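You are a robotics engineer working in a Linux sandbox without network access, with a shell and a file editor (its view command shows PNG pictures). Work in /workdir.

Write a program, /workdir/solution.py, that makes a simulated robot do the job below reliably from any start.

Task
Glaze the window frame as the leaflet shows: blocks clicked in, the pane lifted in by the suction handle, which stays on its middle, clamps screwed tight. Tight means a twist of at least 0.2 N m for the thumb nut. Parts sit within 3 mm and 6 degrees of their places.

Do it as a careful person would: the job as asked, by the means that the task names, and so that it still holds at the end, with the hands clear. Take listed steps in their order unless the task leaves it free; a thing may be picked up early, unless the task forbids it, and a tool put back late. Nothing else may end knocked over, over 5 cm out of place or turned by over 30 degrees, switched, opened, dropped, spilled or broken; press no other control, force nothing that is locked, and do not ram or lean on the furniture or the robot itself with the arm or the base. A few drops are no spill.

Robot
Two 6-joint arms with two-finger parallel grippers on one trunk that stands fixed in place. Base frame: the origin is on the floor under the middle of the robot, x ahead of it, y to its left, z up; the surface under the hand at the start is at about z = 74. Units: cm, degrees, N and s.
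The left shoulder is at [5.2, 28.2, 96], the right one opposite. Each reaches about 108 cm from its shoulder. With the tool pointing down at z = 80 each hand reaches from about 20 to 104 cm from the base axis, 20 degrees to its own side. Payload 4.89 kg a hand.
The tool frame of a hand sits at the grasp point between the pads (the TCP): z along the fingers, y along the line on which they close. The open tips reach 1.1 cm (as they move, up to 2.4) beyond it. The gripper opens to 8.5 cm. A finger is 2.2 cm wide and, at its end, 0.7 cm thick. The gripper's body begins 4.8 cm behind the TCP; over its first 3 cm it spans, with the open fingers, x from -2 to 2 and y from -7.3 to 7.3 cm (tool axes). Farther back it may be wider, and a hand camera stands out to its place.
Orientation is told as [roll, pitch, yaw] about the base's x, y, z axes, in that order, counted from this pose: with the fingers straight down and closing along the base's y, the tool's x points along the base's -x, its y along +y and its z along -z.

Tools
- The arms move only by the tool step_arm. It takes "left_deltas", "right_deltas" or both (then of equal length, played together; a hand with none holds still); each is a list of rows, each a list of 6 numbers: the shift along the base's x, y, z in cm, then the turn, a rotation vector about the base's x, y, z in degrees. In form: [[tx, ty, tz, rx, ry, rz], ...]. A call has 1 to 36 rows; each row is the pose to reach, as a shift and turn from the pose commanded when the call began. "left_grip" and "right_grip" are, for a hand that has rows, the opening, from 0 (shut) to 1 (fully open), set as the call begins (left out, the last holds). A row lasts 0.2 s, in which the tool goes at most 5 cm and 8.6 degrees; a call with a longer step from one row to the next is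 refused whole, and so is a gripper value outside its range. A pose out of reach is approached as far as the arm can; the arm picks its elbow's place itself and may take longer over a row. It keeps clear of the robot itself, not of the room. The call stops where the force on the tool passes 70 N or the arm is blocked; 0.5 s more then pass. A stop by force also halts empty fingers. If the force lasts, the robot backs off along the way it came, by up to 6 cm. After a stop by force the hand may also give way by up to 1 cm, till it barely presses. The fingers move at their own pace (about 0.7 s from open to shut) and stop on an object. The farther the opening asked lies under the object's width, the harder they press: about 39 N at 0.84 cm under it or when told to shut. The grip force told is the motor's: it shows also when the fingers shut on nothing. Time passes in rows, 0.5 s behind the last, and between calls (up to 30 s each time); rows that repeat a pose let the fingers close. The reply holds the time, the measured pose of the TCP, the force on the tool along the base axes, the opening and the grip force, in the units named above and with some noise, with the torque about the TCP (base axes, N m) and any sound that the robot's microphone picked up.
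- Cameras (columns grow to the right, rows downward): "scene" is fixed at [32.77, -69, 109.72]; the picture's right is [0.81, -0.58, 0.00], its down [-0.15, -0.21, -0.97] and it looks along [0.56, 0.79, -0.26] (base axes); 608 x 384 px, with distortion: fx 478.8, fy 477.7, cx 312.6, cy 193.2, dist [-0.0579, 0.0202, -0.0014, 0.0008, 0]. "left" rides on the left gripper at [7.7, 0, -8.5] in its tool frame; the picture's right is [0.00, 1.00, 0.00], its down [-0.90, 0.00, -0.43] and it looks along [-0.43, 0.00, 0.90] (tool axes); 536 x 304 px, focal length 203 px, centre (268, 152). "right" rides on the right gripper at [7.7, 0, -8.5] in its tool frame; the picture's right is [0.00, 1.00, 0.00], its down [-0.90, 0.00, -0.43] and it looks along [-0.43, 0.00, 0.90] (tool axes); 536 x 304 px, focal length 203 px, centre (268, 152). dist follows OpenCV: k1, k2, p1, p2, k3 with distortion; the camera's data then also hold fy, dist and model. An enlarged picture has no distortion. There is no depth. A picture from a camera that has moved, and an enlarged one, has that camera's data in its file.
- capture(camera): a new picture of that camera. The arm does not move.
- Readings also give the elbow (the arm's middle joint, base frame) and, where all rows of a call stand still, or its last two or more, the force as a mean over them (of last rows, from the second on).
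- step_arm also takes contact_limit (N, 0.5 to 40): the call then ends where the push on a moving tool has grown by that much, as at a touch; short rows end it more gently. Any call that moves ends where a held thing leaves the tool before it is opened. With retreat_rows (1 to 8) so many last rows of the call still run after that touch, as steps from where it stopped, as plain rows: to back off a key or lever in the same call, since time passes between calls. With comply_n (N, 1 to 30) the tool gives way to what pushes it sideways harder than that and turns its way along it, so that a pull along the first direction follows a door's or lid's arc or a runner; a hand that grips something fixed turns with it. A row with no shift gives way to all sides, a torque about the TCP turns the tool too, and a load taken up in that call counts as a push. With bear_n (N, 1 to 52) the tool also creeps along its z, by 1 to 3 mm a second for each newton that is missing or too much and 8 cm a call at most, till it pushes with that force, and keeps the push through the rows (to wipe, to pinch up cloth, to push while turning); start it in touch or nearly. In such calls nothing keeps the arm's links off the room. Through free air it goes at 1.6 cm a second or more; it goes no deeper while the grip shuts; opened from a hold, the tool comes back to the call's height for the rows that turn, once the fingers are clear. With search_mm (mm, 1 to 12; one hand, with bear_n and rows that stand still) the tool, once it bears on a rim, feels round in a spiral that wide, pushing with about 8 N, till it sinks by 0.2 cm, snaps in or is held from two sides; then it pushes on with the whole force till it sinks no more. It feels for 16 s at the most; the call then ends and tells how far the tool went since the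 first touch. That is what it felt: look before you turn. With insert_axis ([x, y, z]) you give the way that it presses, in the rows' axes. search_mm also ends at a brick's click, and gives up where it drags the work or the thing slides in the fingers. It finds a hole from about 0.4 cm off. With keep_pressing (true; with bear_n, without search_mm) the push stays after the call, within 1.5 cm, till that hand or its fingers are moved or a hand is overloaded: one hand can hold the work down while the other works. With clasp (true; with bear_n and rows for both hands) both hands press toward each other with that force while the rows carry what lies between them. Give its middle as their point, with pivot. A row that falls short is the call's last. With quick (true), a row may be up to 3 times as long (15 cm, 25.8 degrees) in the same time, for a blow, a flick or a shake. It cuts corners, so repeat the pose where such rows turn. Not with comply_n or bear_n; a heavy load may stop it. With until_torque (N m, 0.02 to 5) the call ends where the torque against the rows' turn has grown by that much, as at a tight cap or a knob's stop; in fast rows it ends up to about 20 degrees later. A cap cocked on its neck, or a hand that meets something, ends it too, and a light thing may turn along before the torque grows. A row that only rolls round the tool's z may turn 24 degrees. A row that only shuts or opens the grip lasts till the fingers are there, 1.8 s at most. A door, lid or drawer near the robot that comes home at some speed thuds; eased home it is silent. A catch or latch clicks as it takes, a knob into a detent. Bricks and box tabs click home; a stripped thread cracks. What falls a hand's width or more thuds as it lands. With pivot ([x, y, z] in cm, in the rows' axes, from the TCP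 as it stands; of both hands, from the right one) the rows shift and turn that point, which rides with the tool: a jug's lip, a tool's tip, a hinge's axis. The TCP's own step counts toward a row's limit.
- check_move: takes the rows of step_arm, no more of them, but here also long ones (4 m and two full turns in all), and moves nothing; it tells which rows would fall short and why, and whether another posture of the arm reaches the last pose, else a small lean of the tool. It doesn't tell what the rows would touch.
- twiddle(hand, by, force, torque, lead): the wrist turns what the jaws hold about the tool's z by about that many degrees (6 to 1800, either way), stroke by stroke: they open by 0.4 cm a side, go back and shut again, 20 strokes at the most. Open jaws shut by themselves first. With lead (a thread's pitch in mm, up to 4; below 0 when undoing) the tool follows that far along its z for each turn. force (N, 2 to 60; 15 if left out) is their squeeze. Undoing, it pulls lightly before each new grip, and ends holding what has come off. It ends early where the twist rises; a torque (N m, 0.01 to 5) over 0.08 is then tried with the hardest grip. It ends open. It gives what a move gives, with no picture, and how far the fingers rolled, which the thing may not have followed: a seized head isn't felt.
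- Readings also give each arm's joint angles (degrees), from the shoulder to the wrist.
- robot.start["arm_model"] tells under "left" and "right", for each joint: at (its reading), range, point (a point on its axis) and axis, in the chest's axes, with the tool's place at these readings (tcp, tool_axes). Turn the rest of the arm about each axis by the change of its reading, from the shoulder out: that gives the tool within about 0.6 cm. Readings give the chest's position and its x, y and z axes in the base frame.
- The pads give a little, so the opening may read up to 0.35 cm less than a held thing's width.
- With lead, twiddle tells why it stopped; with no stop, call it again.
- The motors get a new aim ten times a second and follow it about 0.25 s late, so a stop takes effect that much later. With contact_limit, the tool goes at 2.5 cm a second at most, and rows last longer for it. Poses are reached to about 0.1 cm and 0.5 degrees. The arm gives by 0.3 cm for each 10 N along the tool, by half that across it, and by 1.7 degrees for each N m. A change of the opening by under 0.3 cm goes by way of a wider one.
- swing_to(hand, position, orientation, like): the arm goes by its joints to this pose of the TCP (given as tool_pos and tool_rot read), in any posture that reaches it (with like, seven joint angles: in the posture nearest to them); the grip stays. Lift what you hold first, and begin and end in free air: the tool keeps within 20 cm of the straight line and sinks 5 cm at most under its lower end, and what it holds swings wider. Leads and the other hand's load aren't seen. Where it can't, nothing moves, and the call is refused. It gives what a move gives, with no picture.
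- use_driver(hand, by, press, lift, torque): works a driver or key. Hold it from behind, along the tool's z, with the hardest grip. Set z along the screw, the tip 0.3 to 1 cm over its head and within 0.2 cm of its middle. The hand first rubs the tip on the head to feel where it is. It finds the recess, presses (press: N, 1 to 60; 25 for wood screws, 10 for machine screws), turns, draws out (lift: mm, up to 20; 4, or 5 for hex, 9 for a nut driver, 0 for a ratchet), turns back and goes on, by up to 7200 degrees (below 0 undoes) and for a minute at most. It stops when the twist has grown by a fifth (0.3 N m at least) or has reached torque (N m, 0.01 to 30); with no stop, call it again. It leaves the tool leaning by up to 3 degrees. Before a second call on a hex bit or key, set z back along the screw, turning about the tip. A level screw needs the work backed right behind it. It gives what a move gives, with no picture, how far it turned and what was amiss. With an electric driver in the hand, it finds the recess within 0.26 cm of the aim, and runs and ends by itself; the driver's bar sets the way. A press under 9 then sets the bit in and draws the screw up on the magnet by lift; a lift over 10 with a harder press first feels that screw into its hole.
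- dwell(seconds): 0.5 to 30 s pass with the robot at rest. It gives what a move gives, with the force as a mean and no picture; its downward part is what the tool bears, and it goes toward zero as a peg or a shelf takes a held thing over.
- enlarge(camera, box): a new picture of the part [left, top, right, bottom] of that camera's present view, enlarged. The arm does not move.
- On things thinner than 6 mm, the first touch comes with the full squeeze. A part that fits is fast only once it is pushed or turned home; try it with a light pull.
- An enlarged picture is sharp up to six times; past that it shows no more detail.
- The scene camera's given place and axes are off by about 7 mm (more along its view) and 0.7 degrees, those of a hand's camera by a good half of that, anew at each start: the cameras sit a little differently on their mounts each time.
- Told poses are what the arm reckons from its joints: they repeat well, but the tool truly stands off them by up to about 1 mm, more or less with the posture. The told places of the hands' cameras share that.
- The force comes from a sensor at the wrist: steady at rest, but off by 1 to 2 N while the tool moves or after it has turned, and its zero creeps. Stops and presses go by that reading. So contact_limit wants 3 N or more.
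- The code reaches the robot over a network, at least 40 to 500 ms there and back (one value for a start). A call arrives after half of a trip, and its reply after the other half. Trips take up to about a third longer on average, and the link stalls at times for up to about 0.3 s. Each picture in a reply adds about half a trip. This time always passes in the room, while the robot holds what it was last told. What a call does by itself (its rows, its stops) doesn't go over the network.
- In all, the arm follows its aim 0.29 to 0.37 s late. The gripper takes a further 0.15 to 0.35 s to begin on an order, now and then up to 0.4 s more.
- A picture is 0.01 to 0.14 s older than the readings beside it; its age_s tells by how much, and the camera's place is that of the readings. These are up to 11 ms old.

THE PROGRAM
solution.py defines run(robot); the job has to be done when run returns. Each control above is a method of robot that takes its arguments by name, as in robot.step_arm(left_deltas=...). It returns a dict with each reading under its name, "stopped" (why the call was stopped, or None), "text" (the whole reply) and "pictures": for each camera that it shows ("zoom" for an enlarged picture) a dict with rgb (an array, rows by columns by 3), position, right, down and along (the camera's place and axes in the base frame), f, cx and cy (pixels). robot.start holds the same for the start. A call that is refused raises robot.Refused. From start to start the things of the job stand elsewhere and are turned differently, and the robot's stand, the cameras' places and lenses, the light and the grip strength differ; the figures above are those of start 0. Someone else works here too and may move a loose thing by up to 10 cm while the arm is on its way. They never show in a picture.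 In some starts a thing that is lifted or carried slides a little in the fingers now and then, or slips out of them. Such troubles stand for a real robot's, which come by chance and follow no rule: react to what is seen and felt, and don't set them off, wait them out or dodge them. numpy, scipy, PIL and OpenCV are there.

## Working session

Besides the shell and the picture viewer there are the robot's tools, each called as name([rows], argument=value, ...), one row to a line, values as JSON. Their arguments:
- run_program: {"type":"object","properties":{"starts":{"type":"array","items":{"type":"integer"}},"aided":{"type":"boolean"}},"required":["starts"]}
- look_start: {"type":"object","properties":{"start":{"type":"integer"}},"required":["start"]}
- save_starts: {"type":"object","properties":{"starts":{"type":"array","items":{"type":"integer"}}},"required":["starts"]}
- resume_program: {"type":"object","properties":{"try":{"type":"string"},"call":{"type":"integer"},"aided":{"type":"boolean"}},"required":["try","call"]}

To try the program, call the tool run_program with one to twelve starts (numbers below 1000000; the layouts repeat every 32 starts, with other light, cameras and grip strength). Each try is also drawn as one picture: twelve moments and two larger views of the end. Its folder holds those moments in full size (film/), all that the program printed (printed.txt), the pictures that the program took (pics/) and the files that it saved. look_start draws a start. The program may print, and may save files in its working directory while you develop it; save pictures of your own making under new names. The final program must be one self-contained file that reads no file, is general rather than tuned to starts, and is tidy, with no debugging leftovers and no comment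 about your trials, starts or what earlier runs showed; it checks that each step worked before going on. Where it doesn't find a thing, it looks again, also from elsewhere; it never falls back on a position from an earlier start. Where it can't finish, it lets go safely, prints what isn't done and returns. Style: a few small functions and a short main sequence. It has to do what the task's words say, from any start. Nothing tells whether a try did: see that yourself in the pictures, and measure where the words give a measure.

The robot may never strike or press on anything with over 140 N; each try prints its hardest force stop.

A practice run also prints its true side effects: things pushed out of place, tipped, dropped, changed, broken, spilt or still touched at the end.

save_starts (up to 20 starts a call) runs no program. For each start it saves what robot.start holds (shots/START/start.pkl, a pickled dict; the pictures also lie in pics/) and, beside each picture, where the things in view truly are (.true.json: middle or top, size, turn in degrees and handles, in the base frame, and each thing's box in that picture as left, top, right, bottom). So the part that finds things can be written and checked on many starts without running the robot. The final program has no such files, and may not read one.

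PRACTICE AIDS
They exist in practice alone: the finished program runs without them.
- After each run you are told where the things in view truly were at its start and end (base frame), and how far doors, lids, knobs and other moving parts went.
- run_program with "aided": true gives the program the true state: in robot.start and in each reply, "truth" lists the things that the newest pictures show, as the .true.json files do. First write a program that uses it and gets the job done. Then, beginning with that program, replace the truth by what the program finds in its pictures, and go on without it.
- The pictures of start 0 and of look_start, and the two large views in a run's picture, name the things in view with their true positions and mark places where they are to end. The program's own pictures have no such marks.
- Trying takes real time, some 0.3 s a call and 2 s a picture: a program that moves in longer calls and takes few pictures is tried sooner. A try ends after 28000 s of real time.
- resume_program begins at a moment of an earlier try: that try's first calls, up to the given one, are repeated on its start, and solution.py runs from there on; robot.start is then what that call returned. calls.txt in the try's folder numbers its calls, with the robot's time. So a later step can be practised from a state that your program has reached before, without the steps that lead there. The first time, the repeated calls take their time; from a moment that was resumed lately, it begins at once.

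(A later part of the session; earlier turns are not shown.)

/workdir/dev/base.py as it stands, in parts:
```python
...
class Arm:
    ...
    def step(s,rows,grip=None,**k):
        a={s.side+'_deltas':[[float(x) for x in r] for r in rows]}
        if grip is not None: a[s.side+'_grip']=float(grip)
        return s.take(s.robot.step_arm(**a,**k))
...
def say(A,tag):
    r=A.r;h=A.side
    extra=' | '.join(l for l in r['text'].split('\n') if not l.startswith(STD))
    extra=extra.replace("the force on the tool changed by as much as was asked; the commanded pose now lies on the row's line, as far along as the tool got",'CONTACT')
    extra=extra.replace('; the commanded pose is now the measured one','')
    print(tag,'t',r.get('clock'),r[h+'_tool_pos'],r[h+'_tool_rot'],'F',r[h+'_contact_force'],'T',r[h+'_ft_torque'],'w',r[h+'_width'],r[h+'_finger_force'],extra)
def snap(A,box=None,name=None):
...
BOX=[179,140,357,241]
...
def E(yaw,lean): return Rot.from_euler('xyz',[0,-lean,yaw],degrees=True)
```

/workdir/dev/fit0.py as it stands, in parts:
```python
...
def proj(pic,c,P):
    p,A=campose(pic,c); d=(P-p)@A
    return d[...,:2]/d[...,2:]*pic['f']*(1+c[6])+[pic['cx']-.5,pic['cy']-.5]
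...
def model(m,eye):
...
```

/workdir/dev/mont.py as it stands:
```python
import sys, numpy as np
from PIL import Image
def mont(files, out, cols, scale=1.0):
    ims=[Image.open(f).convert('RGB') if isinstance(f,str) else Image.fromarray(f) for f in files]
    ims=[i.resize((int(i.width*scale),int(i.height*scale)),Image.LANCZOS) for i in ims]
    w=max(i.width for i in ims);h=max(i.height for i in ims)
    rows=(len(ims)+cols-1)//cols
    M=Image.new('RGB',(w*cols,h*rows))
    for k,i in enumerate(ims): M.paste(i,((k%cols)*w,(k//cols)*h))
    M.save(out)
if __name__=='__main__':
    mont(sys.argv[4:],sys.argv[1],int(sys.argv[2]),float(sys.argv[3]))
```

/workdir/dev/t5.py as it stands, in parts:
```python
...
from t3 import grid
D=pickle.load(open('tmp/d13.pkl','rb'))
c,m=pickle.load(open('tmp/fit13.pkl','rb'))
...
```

```bash
cd /workdir; d=$(ls -d runs/008*); head -n 24 $d/printed.txt | cut -c1-260; cp $d/data.pkl tmp/d13d.pkl; tail -1 $d/calls.txt
```

```text
   truth {'centre': [97.0, -25.5, 74.6], 'yaw': 81.0, 'tilt': 0, 'foot_top_z': [74.0, 75.2]}
grip t 365.6 [96.9, -25.42, 77.19] [-0.2, -19.9, -9.4] F [1.1, -0.8, 1.3] T [0.12, 0.08, 0.04] w 2.18 36.7 
   truth {'centre': [97.0, -25.5, 74.6], 'yaw': 81.0, 'tilt': 0, 'foot_top_z': [74.0, 75.2]}
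lift t 367.1 [96.91, -25.5, 89.09] [0.1, -20.0, -9.0] F [0.5, -0.3, 0.0] T [0.05, 0.06, 0.01] w 2.18 36.3 
hover t 371.4 [88.88, 0.61, 84.8] [0.0, -19.6, 0.1] F [0.0, -0.6, 0.0] T [0.08, -0.02, 0.06] w 2.18 36.8 
   truth {'centre': [89.0, 0.6, 82.2], 'yaw': 91.0, 'tilt': 1, 'foot_top_z': [81.6, 82.8]}
search t 378.6 [88.86, 0.69, 82.26] [-0.4, -19.9, -0.2] F [0.7, -0.7, 1.6] T [0.14, 0.05, 0.07] w 2.18 36.5 the right tool went since the first touch: [-0.21, -0.08, -2.1] | stopped in row 3 (right hand): it sank and bears again, or is held from two sides
   truth {'centre': [89.0, 0.6, 79.7], 'yaw': 90.0, 'tilt': 0, 'foot_top_z': [79.1, 80.3]}
open t 380.1 [88.86, 0.68, 82.26] [-0.4, -19.9, -0.2] F [0.0, -1.1, 0.5] T [0.17, -0.01, 0.08] w 3.4 0.0 
-42 96
grip t 388.2 [77.28, -48.89, 76.74] [-0.1, -25.3, 27.2] F [0.6, -0.7, 1.6] T [0.08, 0.11, 0.06] w 2.63 37.0 
   truth {'centre': [78.0, -48.5, 74.8], 'yaw': 121.0, 'tilt': 1, 'foot_top_z': [74.0, 75.6]}
hover t 395.2 [89.54, 0.21, 84.4] [0.1, -25.0, 26.9] F [0.2, -1.6, 1.1] T [0.17, 0.05, 0.11] w 2.63 36.2 
   truth {'centre': [90.3, 0.6, 82.5], 'yaw': 121.0, 'tilt': 1, 'foot_top_z': [81.7, 83.3]}
search t 401.3 [89.49, 0.26, 83.62] [-0.1, -25.2, 27.0] F [0.1, -1.8, 2.1] T [0.11, 0.12, 0.1] w 2.63 37.0 the right tool went since the first touch: [-0.09, 0.09, -0.2] | stopped in row 3 (right hand): it sank and bears again, or is held from two sides
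   truth {'centre': [90.2, 0.6, 81.7], 'yaw': 120.0, 'tilt': 0, 'foot_top_z': [80.9, 82.5]}
turn 0 t 405.0 [89.62, 1.13, 83.62] [0.1, -25.0, -41.9] F [-1.4, -1.4, 1.1] T [-0.09, 0.11, -0.04] w 2.63 36.7 
   truth {'centre': [90.2, 0.6, 81.7], 'yaw': 51.0, 'tilt': 0, 'foot_top_z': [80.9, 82.5]}
back t 409.0 [90.37, -0.15, 83.53] [-0.2, -25.2, 95.8] F [-1.1, 0.3, 0.4] T [-0.04, -0.19, -0.11] w 3.81 0.0 
grip t 410.4 [90.28, -0.19, 83.49] [0.1, -25.2, 95.8] F [-4.4, -0.1, 0.5] T [-0.08, -0.12, -0.09] w 2.55 36.5 
turn 1 t 414.7 [89.6, 1.17, 83.48] [-0.3, -25.2, -41.8] F [0.4, -1.9, -1.6] T [0.03, 0.34, -0.04] w 2.55 36.5 
   truth {'centre': [90.2, 0.6, 81.6], 'yaw': -87.0, 'tilt': 0, 'foot_top_z': [80.8, 82.4]}
back t 418.9 [90.33, -0.19, 83.48] [-0.1, -25.2, 95.9] F [0.3, -0.4, -0.2] T [0.07, 0.04, 0.01] w 3.85 0.1 
grip t 420.2 [90.3, -0.18, 83.42] [0.1, -25.3, 95.9] F [-1.8, -0.7, 0.2] T [0.07, 0.13, 0.02] w 2.63 37.0 
235 562.1 s enlarge
```

```bash
cd /workdir; cat dev/base.py > solution.py; cat >> solution.py <<'E'
def run(robot):
    R=Arm(robot,'right')
    def off(a,th,d): return E(a,th).apply([0,0,d])
    a=46
    def turn(d):
        nonlocal a
        r=R.step([[0,0,0,0,0,d]]*3,pivot=list(-off(a,25,1.9))); a+=d
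        print(a,r['right_tool_rot'][2],r['right_ft_torque'][2],r['right_width'],r.get('heard'),r['stopped'])
    for i in range(9): turn(4)
    for i in range(30): turn(-4)
    snap(R,BOX,'nut')
    R.step(Z,.45); say(R,'open')
    print(R.r.keys())
E
```

```text
(no output)
```

resume_program(try="008_start13", call=234, aided=true)

```text
start 13: the program ran to its end; ended at 617 s after 41 calls; force stops 0; side effects: none; picture: runs/009_start13/film.png
truly, at the start (base frame, cm): black-edged pane middle [84.5, 26.3, 78.7], turned -90.0 degrees; suction handle middle [67.8, 19.4, 76.9], turned -116.0 degrees; glass clamp middle [97.0, -25.5, 74.6], turned 81.0 degrees; glass clamp middle [93.9, -34.2, 74.6], turned 104.0 degrees; glass clamp middle [104.4, -29.1, 74.6], turned 171.0 degrees; glass clamp middle [98.9, -51.8, 74.6], turned 27.0 degrees; setting block middle [76.1, -26.9, 74.8], turned -165.0 degrees; thumb nut middle [67.5, -37.6, 74.8], turned 15.0 degrees; setting block middle [72.6, -30.9, 74.8], turned -137.0 degrees; thumb nut middle [84.4, -29.1, 74.8], turned -38.0 degrees; setting block middle [65.3, -30.7, 74.8], turned -1.0 degrees; thumb nut middle [78.0, -48.5, 74.8], turned 121.0 degrees; setting block middle [82.8, -36.1, 74.8], turned -71.0 degrees; thumb nut middle [62.8, -46.0, 74.8], turned -140.0 degrees
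truly, at the end (base frame, cm): black-edged pane middle [80.6, -4.6, 78.9], turned -90.0 degrees; suction handle middle [80.5, -4.0, 81.7], turned -90.0 degrees; glass clamp middle [88.9, 0.7, 79.7], turned 87.0 degrees; glass clamp middle [88.9, -7.9, 79.7], turned 90.0 degrees; glass clamp middle [104.4, -29.1, 74.6], turned 171.0 degrees; glass clamp middle [98.9, -51.8, 74.6], turned 27.0 degrees; setting block middle [86.2, -8.0, 77.9], turned -90.0 degrees; thumb nut middle [67.5, -37.6, 74.8], turned 15.0 degrees; thumb nut middle [90.2, -8.0, 81.1], turned -68.0 degrees; thumb nut middle [90.2, 0.6, 81.1], turned 66.0 degrees; setting block middle [86.2, 0.6, 77.9], turned -90.0 degrees; thumb nut middle [62.8, -46.0, 74.8], turned -140.0 degrees; leaflet middle [115.1, 0.0, 87.3], turned -80.0 degrees
50 50.6 -0.25 2.55 None None
54 54.4 -0.28 2.55 None None
58 58.4 -0.31 2.55 None None
62 62.5 -0.13 2.55 None None
66 66.6 0.02 2.55 None None
70 70.7 -0.24 2.55 None None
74 74.8 -0.13 2.55 None None
78 78.8 -0.18 2.55 None None
82 83.1 -0.03 2.55 None None
78 79.4 0.09 2.55 None None
74 75.4 0.03 2.55 None None
70 70.9 0.08 2.55 None None
66 67.1 -0.02 2.55 None None
62 63.4 0.22 2.55 None None
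58 59.4 0.34 2.55 None None
54 55.5 0.48 2.55 None None
50 51.8 0.42 2.55 None None
46 47.8 0.52 2.55 None None
42 43.9 0.3 2.55 None None
38 39.4 0.38 2.59 None None
34 35.7 0.42 2.59 None None
30 31.5 0.12 2.63 None None
26 27.3 0.1 2.63 None None
22 23.3 0.12 2.63 None None
18 19.3 0.1 2.63 None None
14 15.2 0.21 2.59 None None
10 11.2 -0.06 2.59 None None
6 7.6 0.4 2.55 None None
2 4.1 0.31 2.55 None None
-2 0.0 0.44 2.55 None None
-6 -4.1 0.38 2.59 None None
-10 -8.3 0.34 2.59 None None
-14 -12.6 0.28 2.63 None None
-18 -16.4 0.16 2.63 None None
-22 -20.7 0.09 2.59 None None
-26 -24.6 0.12 2.59 None None
-30 -28.6 0.05 2.59 None None
-34 -32.3 0.23 2.59 None None
-38 -36.5 0.38 2.55 None None
   truth {'centre': [90.2, 0.6, 81.1], 'yaw': 66.0, 'tilt': 0, 'foot_top_z': [80.3, 81.9]}
open t 617.4 [89.77, 0.93, 82.93] [-0.2, -25.2, -36.5] F [1.2, 0.1, -2.3] T [-0.22, 0.15, -0.05] w 3.85 0.0 
dict_keys(['stopped', 'text', 'clock', 'left_tool_pos', 'left_tool_rot', 'left_contact_force', 'left_mean force', 'left_ft_torque', 'left_width', 'left_finger_force', 'left_joint angles', 'left_elbow', 'right_tool_pos', 'right_tool_rot', 'right_contact_force', 'right_mean force', 'right_ft_torque', 'right_width', 'right_finger_force', 'right_joint angles', 'right_elbow', "right joints allow a turn about the tool's z of", 'chest position', 'chest axes', 'truth', 'pictures'])
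```

```bash
cd /workdir; cat dev/base.py > solution.py; cat >> solution.py <<'E'
def run(robot):
    R=Arm(robot,'right')
    def off(a,th,d): return E(a,th).apply([0,0,d])
    a=46
    def yaw():
        c=robot.capture(camera='right')
        return min([t for t in c['truth'] if 'nut' in t['name']],key=lambda t:np.linalg.norm(np.array(t['centre'])-R.p))['yaw']
    def turn(d):
        nonlocal a
        r=R.step([[0,0,0,0,0,d]]*2,pivot=list(-off(a,25,1.9))); a+=d
        print(f"{r['right_tool_rot'][2]:.0f}/{r['right_ft_torque'][2]}/{yaw():.0f}",r.get('heard') or '',end=' ')
    def regrip():
        R.step(Z,.45);print('\nopen',R.r['right_ft_torque'],yaw());R.step(Z,0);print('shut',R.r['right_ft_torque'],R.r['right_contact_force'],yaw())
    regrip()
    for i in range(8): turn(6)
    regrip()
    for i in range(22): turn(-4)
    regrip()
    for i in range(8): turn(-4)
    regrip()
    for i in range(16): turn(4)
    R.step(Z,.45)
E
```

```text
(no output)
```

resume_program(try="008_start13", call=234, aided=true)

```text
start 13: the program ran to its end; ended at 651 s after 125 calls; force stops 0; side effects: none; picture: runs/010_start13/film.png
truly, at the start (base frame, cm): black-edged pane middle [84.5, 26.3, 78.7], turned -90.0 degrees; suction handle middle [67.8, 19.4, 76.9], turned -116.0 degrees; glass clamp middle [97.0, -25.5, 74.6], turned 81.0 degrees; glass clamp middle [93.9, -34.2, 74.6], turned 104.0 degrees; glass clamp middle [104.4, -29.1, 74.6], turned 171.0 degrees; glass clamp middle [98.9, -51.8, 74.6], turned 27.0 degrees; setting block middle [76.1, -26.9, 74.8], turned -165.0 degrees; thumb nut middle [67.5, -37.6, 74.8], turned 15.0 degrees; setting block middle [72.6, -30.9, 74.8], turned -137.0 degrees; thumb nut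 middle [84.4, -29.1, 74.8], turned -38.0 degrees; setting block middle [65.3, -30.7, 74.8], turned -1.0 degrees; thumb nut middle [78.0, -48.5, 74.8], turned 121.0 degrees; setting block middle [82.8, -36.1, 74.8], turned -71.0 degrees; thumb nut middle [62.8, -46.0, 74.8], turned -140.0 degrees
truly, at the end (base frame, cm): black-edged pane middle [80.6, -4.6, 78.9], turned -90.0 degrees; suction handle middle [80.5, -4.0, 81.7], turned -90.0 degrees; glass clamp middle [88.9, 0.7, 79.7], turned 87.0 degrees; glass clamp middle [88.9, -7.9, 79.7], turned 90.0 degrees; glass clamp middle [104.4, -29.1, 74.6], turned 171.0 degrees; glass clamp middle [98.9, -51.8, 74.6], turned 27.0 degrees; setting block middle [86.2, -8.0, 77.9], turned -90.0 degrees; thumb nut middle [67.5, -37.6, 74.8], turned 15.0 degrees; thumb nut middle [90.2, -8.0, 81.1], turned -68.0 degrees; thumb nut middle [90.2, 0.6, 81.1], turned 102.0 degrees; setting block middle [86.2, 0.6, 77.9], turned -90.0 degrees; thumb nut middle [62.8, -46.0, 74.8], turned -140.0 degrees; leaflet middle [115.1, 0.0, 87.3], turned -80.0 degrees

open [0.09, 0.1, 0.07] 91.0
shut [0.3, 0.27, 0.05] [3.8, 0.7, -0.3] 91.0
52/-0.22/96  59/-0.13/103  64/-0.12/108  71/-0.01/115  77/-0.03/120  83/-0.02/127  89/-0.03/132  95/0.0/139  
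open [0.01, -0.11, -0.05] 139.0
shut [0.02, -0.16, -0.04] [-1.6, -1.0, 0.7] 139.0
91/0.01/135  87/0.05/131  83/0.02/127  79/0.11/123  75/0.07/119  71/0.11/115  67/0.13/111  64/0.17/107  60/0.2/103  56/0.28/100  52/0.35/96  48/0.31/92  44/0.49/89  40/0.61/87  36/0.43/86  32/0.51/85  28/0.42/84  24/0.32/84  19/0.32/84  15/0.24/84  12/0.27/83  8/0.36/83  
open [0.01, 0.12, 0.05] 83.0
shut [-0.07, -0.05, 0.09] [1.2, 1.1, -1.1] 83.0
4/0.46/81  0/0.54/78  -4/0.42/78  -8/0.4/77  -12/0.25/77  -16/0.19/77  -21/0.09/74  -24/0.17/70  
open [-0.12, 0.17, -0.04] 70.0
shut [-0.12, 0.28, 0.02] [2.3, -0.2, -1.3] 70.0
-21/-0.09/74  -18/-0.36/77  -14/-0.38/77  -9/-0.26/78  -6/-0.2/78  -1/0.07/78  2/-0.28/78  6/-0.43/80  10/-0.4/83  15/-0.09/88  19/-0.11/92  22/-0.52/95  26/-0.54/96  30/-0.44/97  34/-0.34/99  39/-0.25/102
```

```bash
cd /workdir; cat > dev/t7.py <<'E'
from fit0 import *
import json
def load(f):
    p=json.load(open(f+'.json'));p={k:np.array(v) if isinstance(v,list) else v for k,v in p.items()};p['rgb']=cv2.imread(f+'.png')[...,::-1].copy();return p
def ring(r,z,x=0,n=24): a=np.arange(n)*2*np.pi/n;return np.c_[x+r*np.cos(a),r*np.sin(a),np.full(n,z)]
def prism(prof,h): return np.array([(x,y,z) for x,z in prof for y in(-h,h)])
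def octa(a,b,c,z): return np.array([(sx*x,sy*y,z) for x,y in((a-c,b),(a,b-c)) for sx in(-1,1) for sy in(-1,1)])
M=dict(block=[np.r_[octa(.6,1,.05,0),octa(.7,1.1,.1,.1),octa(.7,1.1,.1,1.5),octa(.6,1,.05,1.6)]],
 clamp=[prism([(-1.4,0),(-1.4,1.2),(-2.2,1.2),(-3.7,.45),(-3.7,0)],1.1)+[1.2,0,0],prism([(-1.4,0),(-1.4,1.2),(1.3,1.2),(1.3,0)],1.1)+[1.2,0,0],ring(.34,1.2,1.2)],
 nut=[np.r_[ring(1.27,.5),ring(1.27,1.5),ring(1.17,1.6)],np.r_[ring(.8,0),ring(.8,.5)],ring(.31,1.6)],
 handle=[np.r_[octa(1.7,.9,.25,1),octa(1.7,.9,.25,4.9),octa(1.45,.65,.15,5.2)],np.r_[ring(1.8,.7),ring(1.8,1),ring(1.5,1.3)],np.r_[ring(2.5,0),ring(2.5,.2),ring(1.8,.7)]])
def over(pic,c,name,cen,yaw,half,shift=None):
    T=Rot.from_euler('z',yaw,degrees=True)
    uv=proj(pic,c,np.array(cen,float));s=half*pic['f']/((np.array(cen)-pic['position'])@pic['along']);k=200/s
    im=cv2.warpAffine(pic['rgb'],np.array([[k,0,200-k*uv[0]],[0,k,200-k*uv[1]]]),(400,400),flags=cv2.INTER_CUBIC)
    im=(255*(im/255.)**.6).astype(np.uint8)
    h=max(p[:,2].max() for p in M[name])
    Q=[((proj(pic,c,T.apply(p-[0,0,h/2])+cen)-uv)*k+200) for p in M[name]]
    f=im.astype(float);key=dict(block=f[...,2]-f[...,0]>35,clamp=f[...,0]-f[...,1]>30,handle=f[...,0]-f[...,1]>25,nut=f.max(2)<105)[name]
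    m=np.zeros((400,400),np.uint8)
    for q in Q[:2 if name=='handle' else 1]: cv2.fillConvexPoly(m,cv2.convexHull(q.astype(np.int32)),1)
    d=np.argwhere(key).mean(0)[::-1]-np.argwhere(m).mean(0)[::-1] if shift is None else shift
    for q in Q: cv2.polylines(im,[cv2.convexHull(((q+d)*16).astype(np.int32))],True,(0,255,0),1,cv2.LINE_AA,4)
    return im
if __name__=='__main__':
    z=np.zeros(7);c,m=pickle.load(open('tmp/fit13.pkl','rb'))
    a=load('runs/002_start0/pics/008_zoom');b=load('runs/002_start0/pics/007_zoom')
    B=pickle.load(open('tmp/d13b.pkl','rb'));C=pickle.load(open('tmp/d13c.pkl','rb'))
    mont([over(a,z,'block',[73.9,-12.3,74.8],28,2),over(a,z,'clamp',[78.7,-20.2,74.6],-173,3),over(a,z,'nut',[78.1,-31.5,74.8],0,2,(0,0)),over(b,z,'handle',[68.4,34.9,76.9],173,4.5),
     over(B[1]['pic'],c,'block',[65.3,-30.7,74.8],89,1.6),over(C[0]['pic'],c,'clamp',[97,-25.5,74.6],-9,3.5),over(C[5]['pic'],c,'nut',[84.4,-29.1,74.8],0,2),over(B[7]['pic'],z,'handle',[67.8,19.4,76.9],64,4.5)],'tmp/m.png',4)
    for s in range(16):
        for cam in('scene','left','right'):
            for t in json.load(open(f'shots/{s}/pics/000_{cam}.true.json'))['things']:
                if 'leaf' in t['name']: print(s,t)
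    for d in C:
        for t in d['truth']:
            if 'leaf' in t['name']: print(t)
E
python3 dev/t7.py | head -5
```

```text
{'name': 'leaflet', 'centre': [115.1, 0.0, 87.3], 'size': [42.0, 19.3, 26.5], 'yaw': -80.0, 'tilt': 0, 'foot_top_z': [74.0, 100.5]}
{'name': 'leaflet', 'centre': [115.1, 0.0, 87.3], 'size': [42.0, 19.3, 26.5], 'yaw': -80.0, 'tilt': 0, 'foot_top_z': [74.0, 100.5]}
{'name': 'leaflet', 'centre': [115.1, 0.0, 87.3], 'size': [42.0, 19.3, 26.5], 'yaw': -80.0, 'tilt': 0, 'foot_top_z': [74.0, 100.5]}
{'name': 'leaflet', 'centre': [115.1, 0.0, 87.3], 'size': [42.0, 19.3, 26.5], 'yaw': -80.0, 'tilt': 0, 'foot_top_z': [74.0, 100.5]}
{'name': 'leaflet', 'centre': [115.1, 0.0, 87.3], 'size': [42.0, 19.3, 26.5], 'yaw': -80.0, 'tilt': 0, 'foot_top_z': [74.0, 100.5]}
```

View /workdir/tmp/m.png

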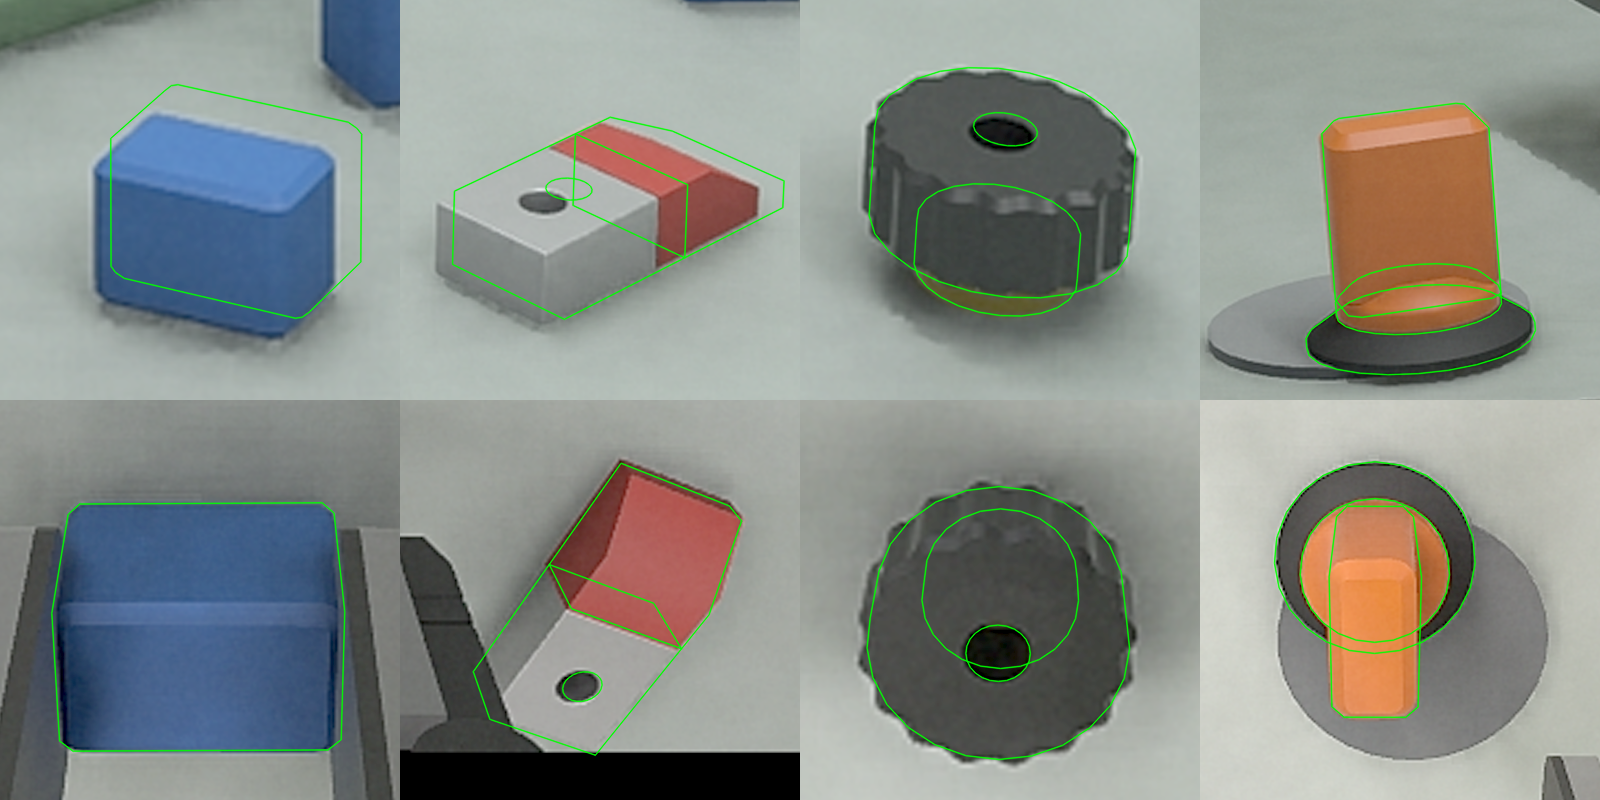

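```bash
cd /workdir; mkdir -p src; cat > src/a_geometry.py <<'E'
"""Glaze the window frame: setting blocks, pane with its suction handle, clamps, thumb nuts.

Lengths are in cm, angles in degrees; poses are 4 x 4 matrices. A hand's pose has its origin at
the TCP, z toward the wrist, y along the closing line and x away from the hand's camera.
"""
from dataclasses import dataclass
from itertools import product

import cv2
import numpy as np
from numpy.linalg import inv, norm
from scipy.ndimage import gaussian_filter1d
from scipy.optimize import least_squares
from scipy.spatial import cKDTree
from scipy.spatial.transform import Rotation


class Stuck(Exception):
    """The job cannot go on."""


class Retry(Exception):
    """A step did not work and is to be begun anew."""


# ---------------------------------------------------------------- geometry

def pose(at=(0, 0, 0), yaw=0, pitch=0, roll=0):
    T = np.eye(4)
    T[:3, :3] = Rotation.from_euler("xyz", [roll, pitch, yaw], degrees=True).as_matrix()
    T[:3, 3] = at
    return T


def nudge(T, shift, turn=(0, 0, 0)):
    """T shifted, and turned about its own origin, both in the outer axes."""
    out = T.copy()
    out[:3, :3] = cv2.Rodrigues(np.radians(np.asarray(turn, float)))[0] @ T[:3, :3]
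    out[:3, 3] += shift
    return out


def raised(T, height):
    return nudge(T, (0, 0, height))


def at(T):
    return T[:3, 3]


def angles(T):
    """Yaw, pitch and roll."""
    return Rotation.from_matrix(T[:3, :3]).as_euler("xyz", degrees=True)[::-1]


def tilt(T):
    return np.degrees(np.arccos(np.clip(T[2, 2], -1, 1)))


def change(A, B):
    """The shift and the rotation vector that take A to B."""
    turn = Rotation.from_matrix(B[:3, :3] @ A[:3, :3].T).as_rotvec(degrees=True)
    return np.r_[at(B) - at(A), turn]


def placed(T, points):
    return np.asarray(points, float) @ T[:3, :3].T + at(T)


def wrap(angle, period=360):
    return (angle + period / 2) % period - period / 2


def unit(v):
    return v / (norm(v, axis=-1, keepdims=True) + 1e-12)


def grid(xs, ys, zs):
    return np.array(list(product(xs, ys, zs)), float)


def turned(*profile):
    """The corners of a solid of revolution with these (radius, z) pairs."""
    a = np.radians(np.arange(0, 360, 12))
    return np.vstack([np.c_[r * np.cos(a), r * np.sin(a), np.full(len(a), z)] for r, z in profile])


def bevelled(*levels):
    """The corners of a box with these (half x, half y, bevel, z) sections."""
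    return np.vstack([grid((-x, x), (-y, y), [z])
                      for a, b, c, z in levels for x, y in ((a - c, b), (a, b - c))])


def extruded(half, *profile):
    return np.vstack([grid([x], (-half, half), [z]) for x, z in profile])


def outline(corners, radius, spots):
    """Points and outward normals round a level polygon that is grown by a radius."""
    corners = np.c_[corners, np.zeros(len(corners))]
    ends = np.roll(corners, -1, 0)
    sides = unit(np.cross(ends - corners, (0, 0, 1)))
    rows = []
    for a, b, n, after in zip(corners, ends, sides, np.roll(sides, -1, 0)):
        rows += [(a + (b - a) * s, n) for s in spots]
        rows += [(b, unit(n + (after - n) * s)) for s in (0.2, 0.4, 0.6, 0.8) if radius]
    points, normals = np.transpose(rows, (1, 0, 2))
    return points + radius * normals, normals


# ---------------------------------------------------------------- the kit's shapes

# Colour weights that rise from a thing of that colour to its background.
DARK, BLUE, RED = np.array([[1 / 3, 1 / 3, 1 / 3], [0.7, 0.3, -1], [-1, 0.6, 0.4]], np.float32)

# The frame has its origin on the gasket, the pane on its upper face.
PANE_CORNERS = [(5.5, -5.46), (5.5, 9), (-5.5, 9), (-5.5, -8.4)]
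SITES = [(5.7, 5.6), (5.7, -3), (-5.7, 5.6), (-5.7, -5)]
GASKET_HEIGHT, PANE_HEIGHT = 4.05, 4.9  # over the table, the pane lying on its stand
RIM, STUD_X, STUD_TOP = 1.05, 9.7, 3.25
POCKET_DEPTH, NUT_START, NUT_SEAT, THREAD_PITCH = 0.95, 2.85, 2.25, 0.1
HANDLE_ON_PANE = pose((0, 1, 0), 90)
LEAFLET_HALF, LEAFLET_TOP = 21, np.array([14.1, 0, 26.5])


@dataclass(eq=False)
class Kind:
    """A sort of part. Its origin lies in its foot, on the axis that it is fitted along."""
    name: str
    pieces: list  # convex solids; the first has the colour that the part is found by
    shades: list  # colour weights for the outlines of the first pieces
    holes: list  # discs, seen from the side that they lie on
    width: float  # along y, where it is gripped to be fitted
    period: float  # it is the same after this turn about z
    grip: tuple  # x of the grip, and z of the fingers' lowest point

    def __post_init__(self):
        self.corners = np.vstack(self.pieces)
        self.size = np.ptp(self.corners, axis=0)
        self.middle = self.corners.min(0) + self.size / 2


BLOCK = Kind("setting block",
             [bevelled((0.63, 1.03, 0.07, 0), (0.7, 1.1, 0.1, 0.07), (0.7, 1.1, 0.1, 1.48),
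                       (0.58, 0.98, 0.05, 1.6))],
             [BLUE], [], 2.2, 180, (0, 0.45))
CLAMP = Kind("glass clamp",
             [extruded(1.1, (-1.4, 0), (-1.4, 1.2), (-2.45, 1.2), (-3.7, 0.45), (-3.7, 0)),
              extruded(1.1, (-1.4, 0), (-1.4, 1.2), (1.3, 1.2), (1.3, 0))],
             [RED], [turned((0.33, 1.2)), turned((0.33, 0))], 2.2, 360, (-0.55, 0.45))
NUT = Kind("thumb nut",
           [turned((1.2, 0.5), (1.28, 0.58), (1.28, 1.52), (1.2, 1.6)), turned((0.8, 0), (0.8, 0.5))],
           [DARK], [turned((0.3, 1.6)), turned((0.3, 0))], 2.6, 30, (0, 0.35))
HANDLE = Kind("suction handle",
              [bevelled((1.7, 0.9, 0.25, 1), (1.7, 0.9, 0.25, 4.9), (1.45, 0.65, 0.15, 5.2)),
               turned((1.8, 0.7), (1.8, 1), (1.5, 1.3)), turned((2.5, 0), (2.5, 0.2), (1.8, 0.7))],
              [RED, RED, DARK], [], 1.8, 180, (0, 1.9))


# ---------------------------------------------------------------- seeing

E
cat > src/b_seeing.py <<'E'
class View:
    """A hand camera's picture; mount corrects the camera's told pose."""

    def __init__(self, picture, mount):
        self.rgb = picture["rgb"].astype(np.float32)
        self.f, self.centre = picture["f"], np.array([picture["cx"], picture["cy"]]) - 0.5
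        axes = np.c_[picture["right"], picture["down"], picture["along"]]
        self.told = pose(picture["position"])
        self.told[:3, :3] = Rotation.from_matrix(axes).as_matrix()
        self.camera = self.told @ mount

    def project(self, points):
        p = (points - at(self.camera)) @ self.camera[:3, :3]
        return p[..., :2] / np.maximum(p[..., 2:], 0.1) * self.f + self.centre

    def scale(self, points):
        """Pixels to the cm at these points."""
        return self.f / np.maximum((points - at(self.camera)) @ self.camera[:3, 2], 1)

    def onto(self, pixel, z):
        """The point at that height which a pixel shows."""
        ray = self.camera[:3, :3] @ np.r_[(pixel - self.centre) / self.f, 1]
        return at(self.camera) + ray * (z - self.camera[2, 3]) / min(ray[2], -0.01)

    def shows(self, pixels, margin=3):
        return np.all((pixels > margin) & (pixels < np.array(self.rgb.shape[1::-1]) - margin), -1)

    def colours(self, pixels):
        return cv2.remap(self.rgb, pixels.astype(np.float32), None, cv2.INTER_LINEAR,
                         borderMode=cv2.BORDER_REPLICATE)


def wall_edges(view, T, contour, inward_z, outward_z, sign):
    """The dark-to-light edge of an upright wall, whose height hangs on the side it is seen from."""
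    points, normals = contour
    eye = placed(inv(T), at(view.camera))
    points = np.c_[points[:, :2], np.where(((points - eye) * normals).sum(1) > 0, inward_z, outward_z)]
    along = np.cross((0, 0, 0.01), normals)
    tangents = view.project(placed(T, points + along)) - view.project(placed(T, points))
    return points, sign * unit(tangents)[:, ::-1] * (-1, 1), np.tile(DARK, (len(points), 1))


def frame_edges(view, T):
    walls = [wall_edges(view, T, outline(PANE_CORNERS, 2.12, np.linspace(0.03, 0.97, 14)), 0, 0.88, 1)]
    for site in SITES:
        corners = site + np.array([(1, -1), (1, 1), (-1, 1), (-1, -1)]) * (0.737, 1.137)
        walls.append(wall_edges(view, T, outline(corners, 0, np.linspace(0.25, 0.75, 4)), -0.73, 0, -1))
    return map(np.vstack, zip(*walls))


def pane_edges(view, T):
    return wall_edges(view, T, outline(PANE_CORNERS, 2, np.linspace(0.03, 0.97, 20)), 0, -0.4, 1)


def hull(pixels):
    return cv2.convexHull(pixels.astype(np.float32), returnPoints=False)[:, 0]


def part_edges(kind):
    """The edge model of a part: the outlines of its coloured pieces, where no other covers them."""
    def edges(view, T):
        pixels = [view.project(placed(T, piece)) for piece in kind.pieces[:len(kind.shades)]]
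        hulls = [hull(p) for p in pixels]
        shapes = [p[h].astype(np.float32) for p, h in zip(pixels, hulls)]
        rows = []
        for i, (piece, shade, uv, h) in enumerate(zip(kind.pieces, kind.shades, pixels, hulls)):
            h = np.r_[h, h[0]]
            way = np.r_[0, np.cumsum(norm(np.diff(uv[h], axis=0), axis=1))]
            covers = [shapes[j] for j, s in enumerate(kind.shades) if j < i or (j > i and s is shade)]
            for s in np.interp(np.linspace(0.01, 0.995, 60) * way[-1], way, range(len(h))):
                a, b = h[int(s)], h[int(s) + 1]
                pixel = tuple(uv[a] + (uv[b] - uv[a]) * (s % 1))
                if all(cv2.pointPolygonTest(cover, pixel, True) < -2 for cover in covers):
                    rows.append((piece[a] + (piece[b] - piece[a]) * (s % 1),
                                 unit(uv[b] - uv[a])[::-1] * (1, -1), shade))
        return map(np.array, zip(*rows))
    return edges


def match_edges(view, T, model, reach):
    """Seek the model's edges in the picture, up to reach (cm) across them."""
    points, normals, shades = model(view, T)
    pixels = view.project(placed(T, points))
    limit = np.clip(reach * view.scale(placed(T, points)), 2, 60)
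    steps = np.arange(-limit.max() - 3, limit.max() + 3, 0.5)
    lines = pixels[:, None] + steps[:, None] * normals[:, None]
    aside = (normals[:, ::-1] * (1, -1))[:, None]
    rgb = np.mean([view.colours(lines + k * aside) for k in (-1.2, 0, 1.2)], 0)
    level = (rgb * shades[:, None]).sum(2)
    slope = gaussian_filter1d(level, 1.5, order=1)
    contrast = (np.roll(level, -4, 1) - np.roll(level, 4, 1)) / (np.roll(rgb.mean(2), 4, 1) + 15)
    peaks = (slope >= np.roll(slope, 1, 1)) & (slope > np.roll(slope, -1, 1))
    score = np.where(peaks & (abs(steps) <= limit[:, None]), contrast, 0)
    found = np.flatnonzero((score.max(1) > 0.3) & view.shows(pixels))
    best = score.argmax(1)[found]
    a, b, c = (slope[found, best + k] for k in (-1, 0, 1))
    offset = steps[best] + 0.25 * (a - c) / (a - 2 * b + c)
    targets = pixels[found] + offset[:, None] * normals[found]
    return points[found], normals[found], targets, len(points)


def misfit(view, T, matches):
    points, normals, targets, _ = matches
    return ((view.project(placed(T, points)) - targets) * normals).sum(1)


def agreement(views, T, model):
    """The share of the model's edges that the pictures bear out."""
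    shares = []
    for view in views:
        matches = match_edges(view, T, model, 0.15)
        slack = max(1.0, 0.05 * view.scale(at(T)))
        shares.append(np.sum(abs(misfit(view, T, matches)) < slack) / matches[3])
    return np.mean(shares)


def fit(views, guess, model, leeway, reaches=(0.5, 0.25, 0.12)):
    """Refine a pose by its edges; leeway is the likely error of its six freedoms, in its own axes."""
    def moved(x):
        return guess @ nudge(np.eye(4), *np.split(x * leeway, 2))

    x = np.zeros(6)
    for reach in reaches:
        matches = [match_edges(view, moved(x), model, reach) for view in views]
        soft = max(0.7, reach * views[0].scale(at(guess)) / 5)

        def errors(x):
            e = np.concatenate([misfit(view, moved(x), m) for view, m in zip(views, matches)]) / soft
            return np.r_[np.sign(e) * np.sqrt(np.log1p(e * e)), x]
        x = least_squares(errors, x, max_nfev=12).x
    return moved(x), agreement(views, moved(x), model)


def calibrate(views, frame):
    """The frame's pose and the camera's mounting error, from views at several angles."""
    def adopt(x):
        mount = nudge(np.eye(4), x[:3], x[3:6])
        for view in views:
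            view.camera = view.told @ mount
        return nudge(frame, x[6:9], (0, 0, x[9])), mount

    x = np.zeros(10)
    for reach in (1.2, 0.8, 0.4, 0.2, 0.1):
        matches = [match_edges(view, adopt(x)[0], frame_edges, reach) for view in views]

        def errors(x):
            T = adopt(x)[0]
            return np.concatenate([misfit(view, T, m) for view, m in zip(views, matches)] + [0.3 * x])
        x = least_squares(errors, x, loss="cauchy", f_scale=4 * reach, max_nfev=15).x
    return adopt(x)


def find_rings(view, z):
    """The rough poses of the two dark rings: the frame's gasket and the pane's edge."""
    cell, half = 0.4, 35
    xs, ys = np.arange(45, 125, cell), np.arange(-45, 75, cell)
    pixels = view.project(np.dstack(np.meshgrid(xs, ys, z, indexing="ij")))
    top = view.colours(pixels)
    grey = np.where(view.shows(pixels), top.mean(2), np.median(top))
    grey = np.minimum(grey, np.percentile(grey, 60))
    yaws, scores = np.arange(-180, 180, 4), []
    for yaw in yaws:
        shape = np.ones((2 * half + 1,) * 2, np.float32)
        for radius, value in ((2.05, 0.15), (-0.8, 0.7)):
            ring = placed(pose(yaw=yaw), outline(PANE_CORNERS, radius, (0.1, 0.9))[0])
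            cv2.fillPoly(shape, [np.int32((ring[:, 1::-1] / cell + half) * 16)], value, shift=4)
        scores.append(cv2.matchTemplate(grey, shape, cv2.TM_CCOEFF_NORMED))
    best, which = np.max(scores, 0), np.argmax(scores, 0)
    rings = []
    while len(rings) < 2 and best.max() > 0.6:
        i, j = np.unravel_index(best.argmax(), best.shape)
        best[max(i - 40, 0):i + 40, max(j - 40, 0):j + 40] = 0
        T = pose((xs[i + half], ys[j + half], z), yaws[which[i, j]])
        inside = view.colours(view.project(placed(T, grid(range(-3, 4), range(-4, 7), [0])))[None])[0]
        rings.append((np.median(inside[:, 1] / (inside.sum(1) + 1)), T))
    return [T for _, T in sorted(rings, key=lambda ring: -ring[0])]  # the frame has a green board


def find_leaflet(view, table):
    """The middle of the leaflet's foot, by its paper being warmer in colour than what is round it."""
    red, green = cv2.blur(view.rgb, (3, 3)).transpose(2, 0, 1)[:2]
    warmth = (red - green) / (green + 40)
    across, up = np.array([0, LEAFLET_HALF, 0]), unit(LEAFLET_TOP)
    rim = [(across * s, up) for s in np.linspace(-0.95, 0.95, 14)]
    rim += [(across * side + LEAFLET_TOP * s, -unit(across) * side)
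            for side in (-1, 1) for s in np.linspace(0.05, 0.8, 10)]
    points, inward = np.transpose(rim, (1, 0, 2))
    spots = grid(np.arange(12, 45, 0.7), np.arange(-30, 30, 0.7), [0]) + table
    best = []
    for yaw in np.arange(-30, 31, 2.5):
        inner, outer = (view.project(spots[:, None] + placed(pose(yaw=yaw), points + d * inward))
                        for d in (0.6, -0.9))
        step = np.subtract(*(cv2.remap(warmth, p.astype(np.float32), None, cv2.INTER_LINEAR,
                                       borderMode=cv2.BORDER_REPLICATE) for p in (inner, outer)))
        score = np.clip(step, -0.04, 0.04).mean(1)
        best.append((score.max(), yaw, score.argmax()))
    _, yaw, i = max(best)
    return pose(spots[i], yaw)


def colour_mask(view, kind):
    r, g, b = cv2.blur(view.rgb, (2, 2)).transpose(2, 0, 1)
    if kind is BLOCK:
        return (b > 1.7 * r + 8) & (b > 1.25 * g)
    if kind is NUT:
        top = np.maximum(np.maximum(r, g), b)
        grey = top < 1.5 * np.minimum(np.minimum(r, g), b) + 8
        return grey & (top < 0.5 * np.percentile(top, 75))
    return (r > 1.55 * g + 8) & (r > 1.55 * b + 8)


def blobs(view, kind, floor):
    """The points at which things of this kind's colour and size are seen."""
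    piece = kind.pieces[0]
    count, _, stats, centres = cv2.connectedComponentsWithStats(np.uint8(colour_mask(view, kind)))
    found = []
    for (left, top, wide, high, area), centre in zip(stats[1:], centres[1:]):
        if area < 12 or not view.shows(np.array([(left, top), (left + wide, top + high)]), 0).all():
            continue
        point = view.onto(centre, floor + piece[:, 2].mean())
        pixels = view.project(piece - piece.mean(0) + point)
        expected = cv2.contourArea(pixels[hull(pixels)].astype(np.float32))
        if 0.45 < area / expected < 2 and area > 0.35 * wide * high:
            found.append(point)
    return found


def likeness(view, kind, T, box):
    """How much of the colour within a box of the picture the part's pieces explain at this pose."""
    (left, top), (right, bottom) = box
    rgb = view.rgb[top:bottom, left:right]
    eye = placed(inv(T), at(view.camera))
    solids = sorted(kind.pieces, key=lambda piece: -norm(piece.mean(0) - eye))
    holes = [hole for hole in kind.holes if (eye[2] - hole[0, 2]) * (hole[0, 2] - kind.middle[2]) > 0]
    labels = np.zeros(rgb.shape[:2], np.uint8)
    for label, piece in enumerate(solids + holes, 1):
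        pixels = view.project(placed(T, piece)) - (left, top)
        cv2.fillConvexPoly(labels, np.int32(pixels[hull(pixels)] * 16), label, shift=4)
    labels, rgb = labels.ravel(), rgb.reshape(-1, 3)
    values = rgb - 0.7 * rgb.mean(1, keepdims=True)
    values -= values.mean(0)
    sums = np.array([np.bincount(labels, v) for v in values.T])
    return (sums ** 2 / (np.bincount(labels) + 1e-6)).sum() / (values ** 2).sum()


def resting(kind, point, floor, yaw, lie):
    """The part turned like this on the floor, with its coloured piece over or under the point."""
    T = pose(yaw=yaw) @ lie
    x, y, _ = point - placed(T, kind.pieces[0].mean(0))
    return nudge(T, (x, y, floor - placed(T, kind.corners)[:, 2].min()))


# ---------------------------------------------------------------- moving

E
cat > src/c_moving.py <<'E'
class Hand:
    def __init__(self, robot, side):
        self.robot, self.side = robot, side
        self.sign = 1 if side == "left" else -1
        self.shoulder = np.add(robot.start["chest position"], robot.start["arm_model"][side]["point"][0])
        self.mount = np.eye(4)
        self.sounds = []
        self.note(robot.start)

    def note(self, reply):
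        self.pose = pose(reply[self.side + "_tool_pos"], *reply[self.side + "_tool_rot"][::-1])
        self.width = reply[self.side + "_width"]
        self.force = np.array(reply[self.side + "_contact_force"])
        self.sounds += str(reply.get("heard", "")).replace(",", " ").split()
        trace_reply(self, reply)  # DEV
        return reply.get("stopped")

    def step(self, rows, opening=None, **options):
        """Play rows; gives the reason for a stop, if any."""
        options[self.side + "_deltas"] = np.asarray(rows, float).tolist()
        if opening is not None:
            options[self.side + "_grip"] = min(float(opening) / 8.5, 1.0)
        return self.note(self.robot.step_arm(**options))

    def stay(self, rows=1, opening=None, **options):
        return self.step(np.zeros((rows, 6)), opening, **options)

    def arm(self, T):
        """At this pose: the arm's stretch, its bearing, the last joint's angle and the wrist's joints."""
        wrist = placed(T, (0, 0, 24.2))
        x, y, _ = wrist - self.shoulder
        bearing = np.arctan2(y, x) + self.sign * np.arcsin(13.4 / max(np.hypot(x, y), 14))
        aside = np.array([-np.sin(bearing), np.cos(bearing), 0])
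        across = unit(aside @ T[:3, :2])
        second = wrist - 10 * (across[1] * T[:3, 0] - across[0] * T[:3, 1])
        first = second + 13.4 * self.sign * aside
        roll = np.degrees(np.arctan2(*across))
        return norm(first - self.shoulder), np.degrees(bearing), roll, [second, first]

    def reaches(self, T):
        stretch, _, roll, _ = self.arm(T)
        return stretch < MAX_STRETCH and abs(roll) < 166

    def within_reach(self, T, limit=MAX_STRETCH):
        for _ in range(3):
            back = unit((self.shoulder - at(T)) * (1, 1, 0))
            T = nudge(T, back * max(self.arm(T)[0] - limit, 0))
        return T

    def unwound(self, T):
        """Place and angles, the yaw counted so that no turn passes the wrist's stop."""
        yaw, pitch, roll = angles(T)
        bearing = self.arm(T)[1]
        return np.r_[at(T), bearing + wrap(yaw - bearing), pitch, roll]

    def move(self, *stops, pace=4.0, brisk=False, opening=None, **options):
        """Go through these poses at a pace in cm a row; brisk turns are for an empty hand."""
        path, most = [self.pose], 16 if brisk else 8
        for stop in stops:
            a, b = self.unwound(path[-1]), self.unwound(stop)
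            count = int(max(norm((b - a)[:3]) / pace, norm((b - a)[3:]) / most)) + 1
            path += [self.within_reach(pose(p[:3], *p[3:]), MAX_STRETCH + 0.4)
                     for p in np.linspace(a, b, count + 1)[1:]]
        if brisk:
            options["quick"] = True
        for i in range(1, len(path), 36):
            stopped = self.step([change(self.pose, T) for T in path[i:i + 36]], opening, **options)
            if stopped:
                return stopped
        return None

    def look(self, point=None, span=0):
        """A picture; given a point, enlarged to span so many cm round it."""
        if point is None:
            return View(self.robot.capture(camera=self.side)["pictures"][self.side], self.mount)
        view = View(self.robot.start["pictures"][self.side], self.mount)
        start = self.robot.start
        view.camera = self.pose @ inv(pose(start[self.side + "_tool_pos"],
                                           *start[self.side + "_tool_rot"][::-1])) @ view.camera
        whole = np.array(view.rgb.shape[1::-1])
        half = whole * np.clip(span * view.scale(point) / whole[1], 1 / 12, 0.45)
        middle = np.clip(view.project(point), half, whole - half)
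        box = np.r_[middle - half, middle + half].round().astype(int).tolist()
        return View(self.robot.enlarge(camera=self.side, box=box)["pictures"]["zoom"], self.mount)


E
sed -i 's/^class Hand:/MAX_STRETCH = 81.0  # from the shoulder to the wrist, the elbow a little bent\n\n\nclass Hand:/' src/c_moving.py
cat > dev/collect.py <<'E'
import pickle,time
def trace_reply(h,r):
    if r.get('stopped'): print('STOP',r['stopped'])
def run(robot):
    D={}
    left,right=Hand(robot,'left'),Hand(robot,'right')
    right.move(pose((58,-45,104)),opening=0,brisk=True)
    left.move(pose((68,18,106),0,-20),opening=0,brisk=True)
    D['over']=v=left.look()
    t=time.process_time(); rings=find_rings(v,78.5); print([(at(T).round(1),angles(T)[0].round()) for T in rings],time.process_time()-t)
    frame=raised(rings[0],-.45)
    for hand in(left,right):
        views=[]
        for yaw,pitch,back,h in((-80,0,0,12),(0,-25,6,9),(0,8,0,14),(80,0,0,11)):
            T=pose(at(frame)+(0,0,h),yaw-20*hand.sign)@pose((-back,0,0),0,pitch)
            hand.move(hand.within_reach(T,79),opening=8.5,brisk=True)
            views.append(hand.look())
            if yaw==80: hand.stay(1); D[hand.side+'2']=hand.look()
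        t=time.process_time();frame,hand.mount=calibrate(views,frame)
        print(hand.side,at(frame).round(2),angles(frame)[0].round(2),change(np.eye(4),hand.mount).round(2),[agreement([v],frame,frame_edges).round(2) for v in views],time.process_time()-t)
        D[hand.side]=(views,frame,hand.mount)
        if hand is left:
            left.move(pose(at(frame)+(-12,24,20)),opening=0,brisk=True)
            v=left.look();D['handle']=[v]+[left.look(p,5) for p in blobs(v,HANDLE,74)]
            left.move(pose((55,48,102)),brisk=True)
    D['survey']=[];D['zoom']=[]
    for pitch in(0,-32):
        right.move(pose(at(frame)+(-12,-25,26),0,pitch),opening=0,brisk=True)
        D['survey'].append(right.look())
    D['truth']=robot.start['truth']
    pickle.dump({k:conv(v) for k,v in D.items()},open('data.pkl','wb'))
def conv(v):
    if isinstance(v,View): return dict(v.__dict__,rgb=v.rgb.astype(np.uint8),view=1)
    if isinstance(v,(list,tuple)): return [conv(x) for x in v]
    return v
E
cat src/[a-c]_*.py dev/collect.py > solution.py; cat > dev/t8.py <<'E'
import sys;sys.path.insert(0,'.')
from solution import *
D=pickle.load(open('tmp/d13.pkl','rb'))
V=[View(D[i]['pic'],np.eye(4)) for i in(7,15,19,23)]
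print([(at(T),angles(T)) for T in find_rings(V[0],78.5)])
t=time.time();F,M=calibrate(V,pose((81,-4.5,78.05),2));print(time.time()-t,at(F),angles(F),change(np.eye(4),M),agreement(V,F,frame_edges))
B=pickle.load(open('tmp/d13b.pkl','rb'))
t=time.time();T,q=fit([View(B[0]['pic'],M)],pose((65.5,-30.5,74),95),part_edges(BLOCK),(1,1,0,0,0,20));print(time.time()-t,at(T),angles(T),q)
T,q=fit([View(D[0]['pic'],np.eye(4))],pose((84.5,26,78.9),0),pane_edges,(1,1,1,0,0,20));print(at(T),angles(T),q)
E
python3 dev/t8.py
```

```text
[(array([81. , -5.8, 78.5]), array([0., 0., 0.])), (array([85.4, 26.2, 78.5]), array([0., 0., 0.]))]
0.22032570838928223 [80.54041258 -4.99677873 78.11521159] [0.33672266 0.         0.        ] [ 0.16268909 -0.23457736 -0.13511703  0.29299476  0.18484933 -0.4387146 ] 0.9025735294117646
0.057231903076171875 [ 65.37883754 -30.48855973  74.        ] [89.32668336  0.          0.        ] 1.0
[84.56699068 25.29156691 78.73964879] [-0.01884809  0.          0.        ] 0.78125
```

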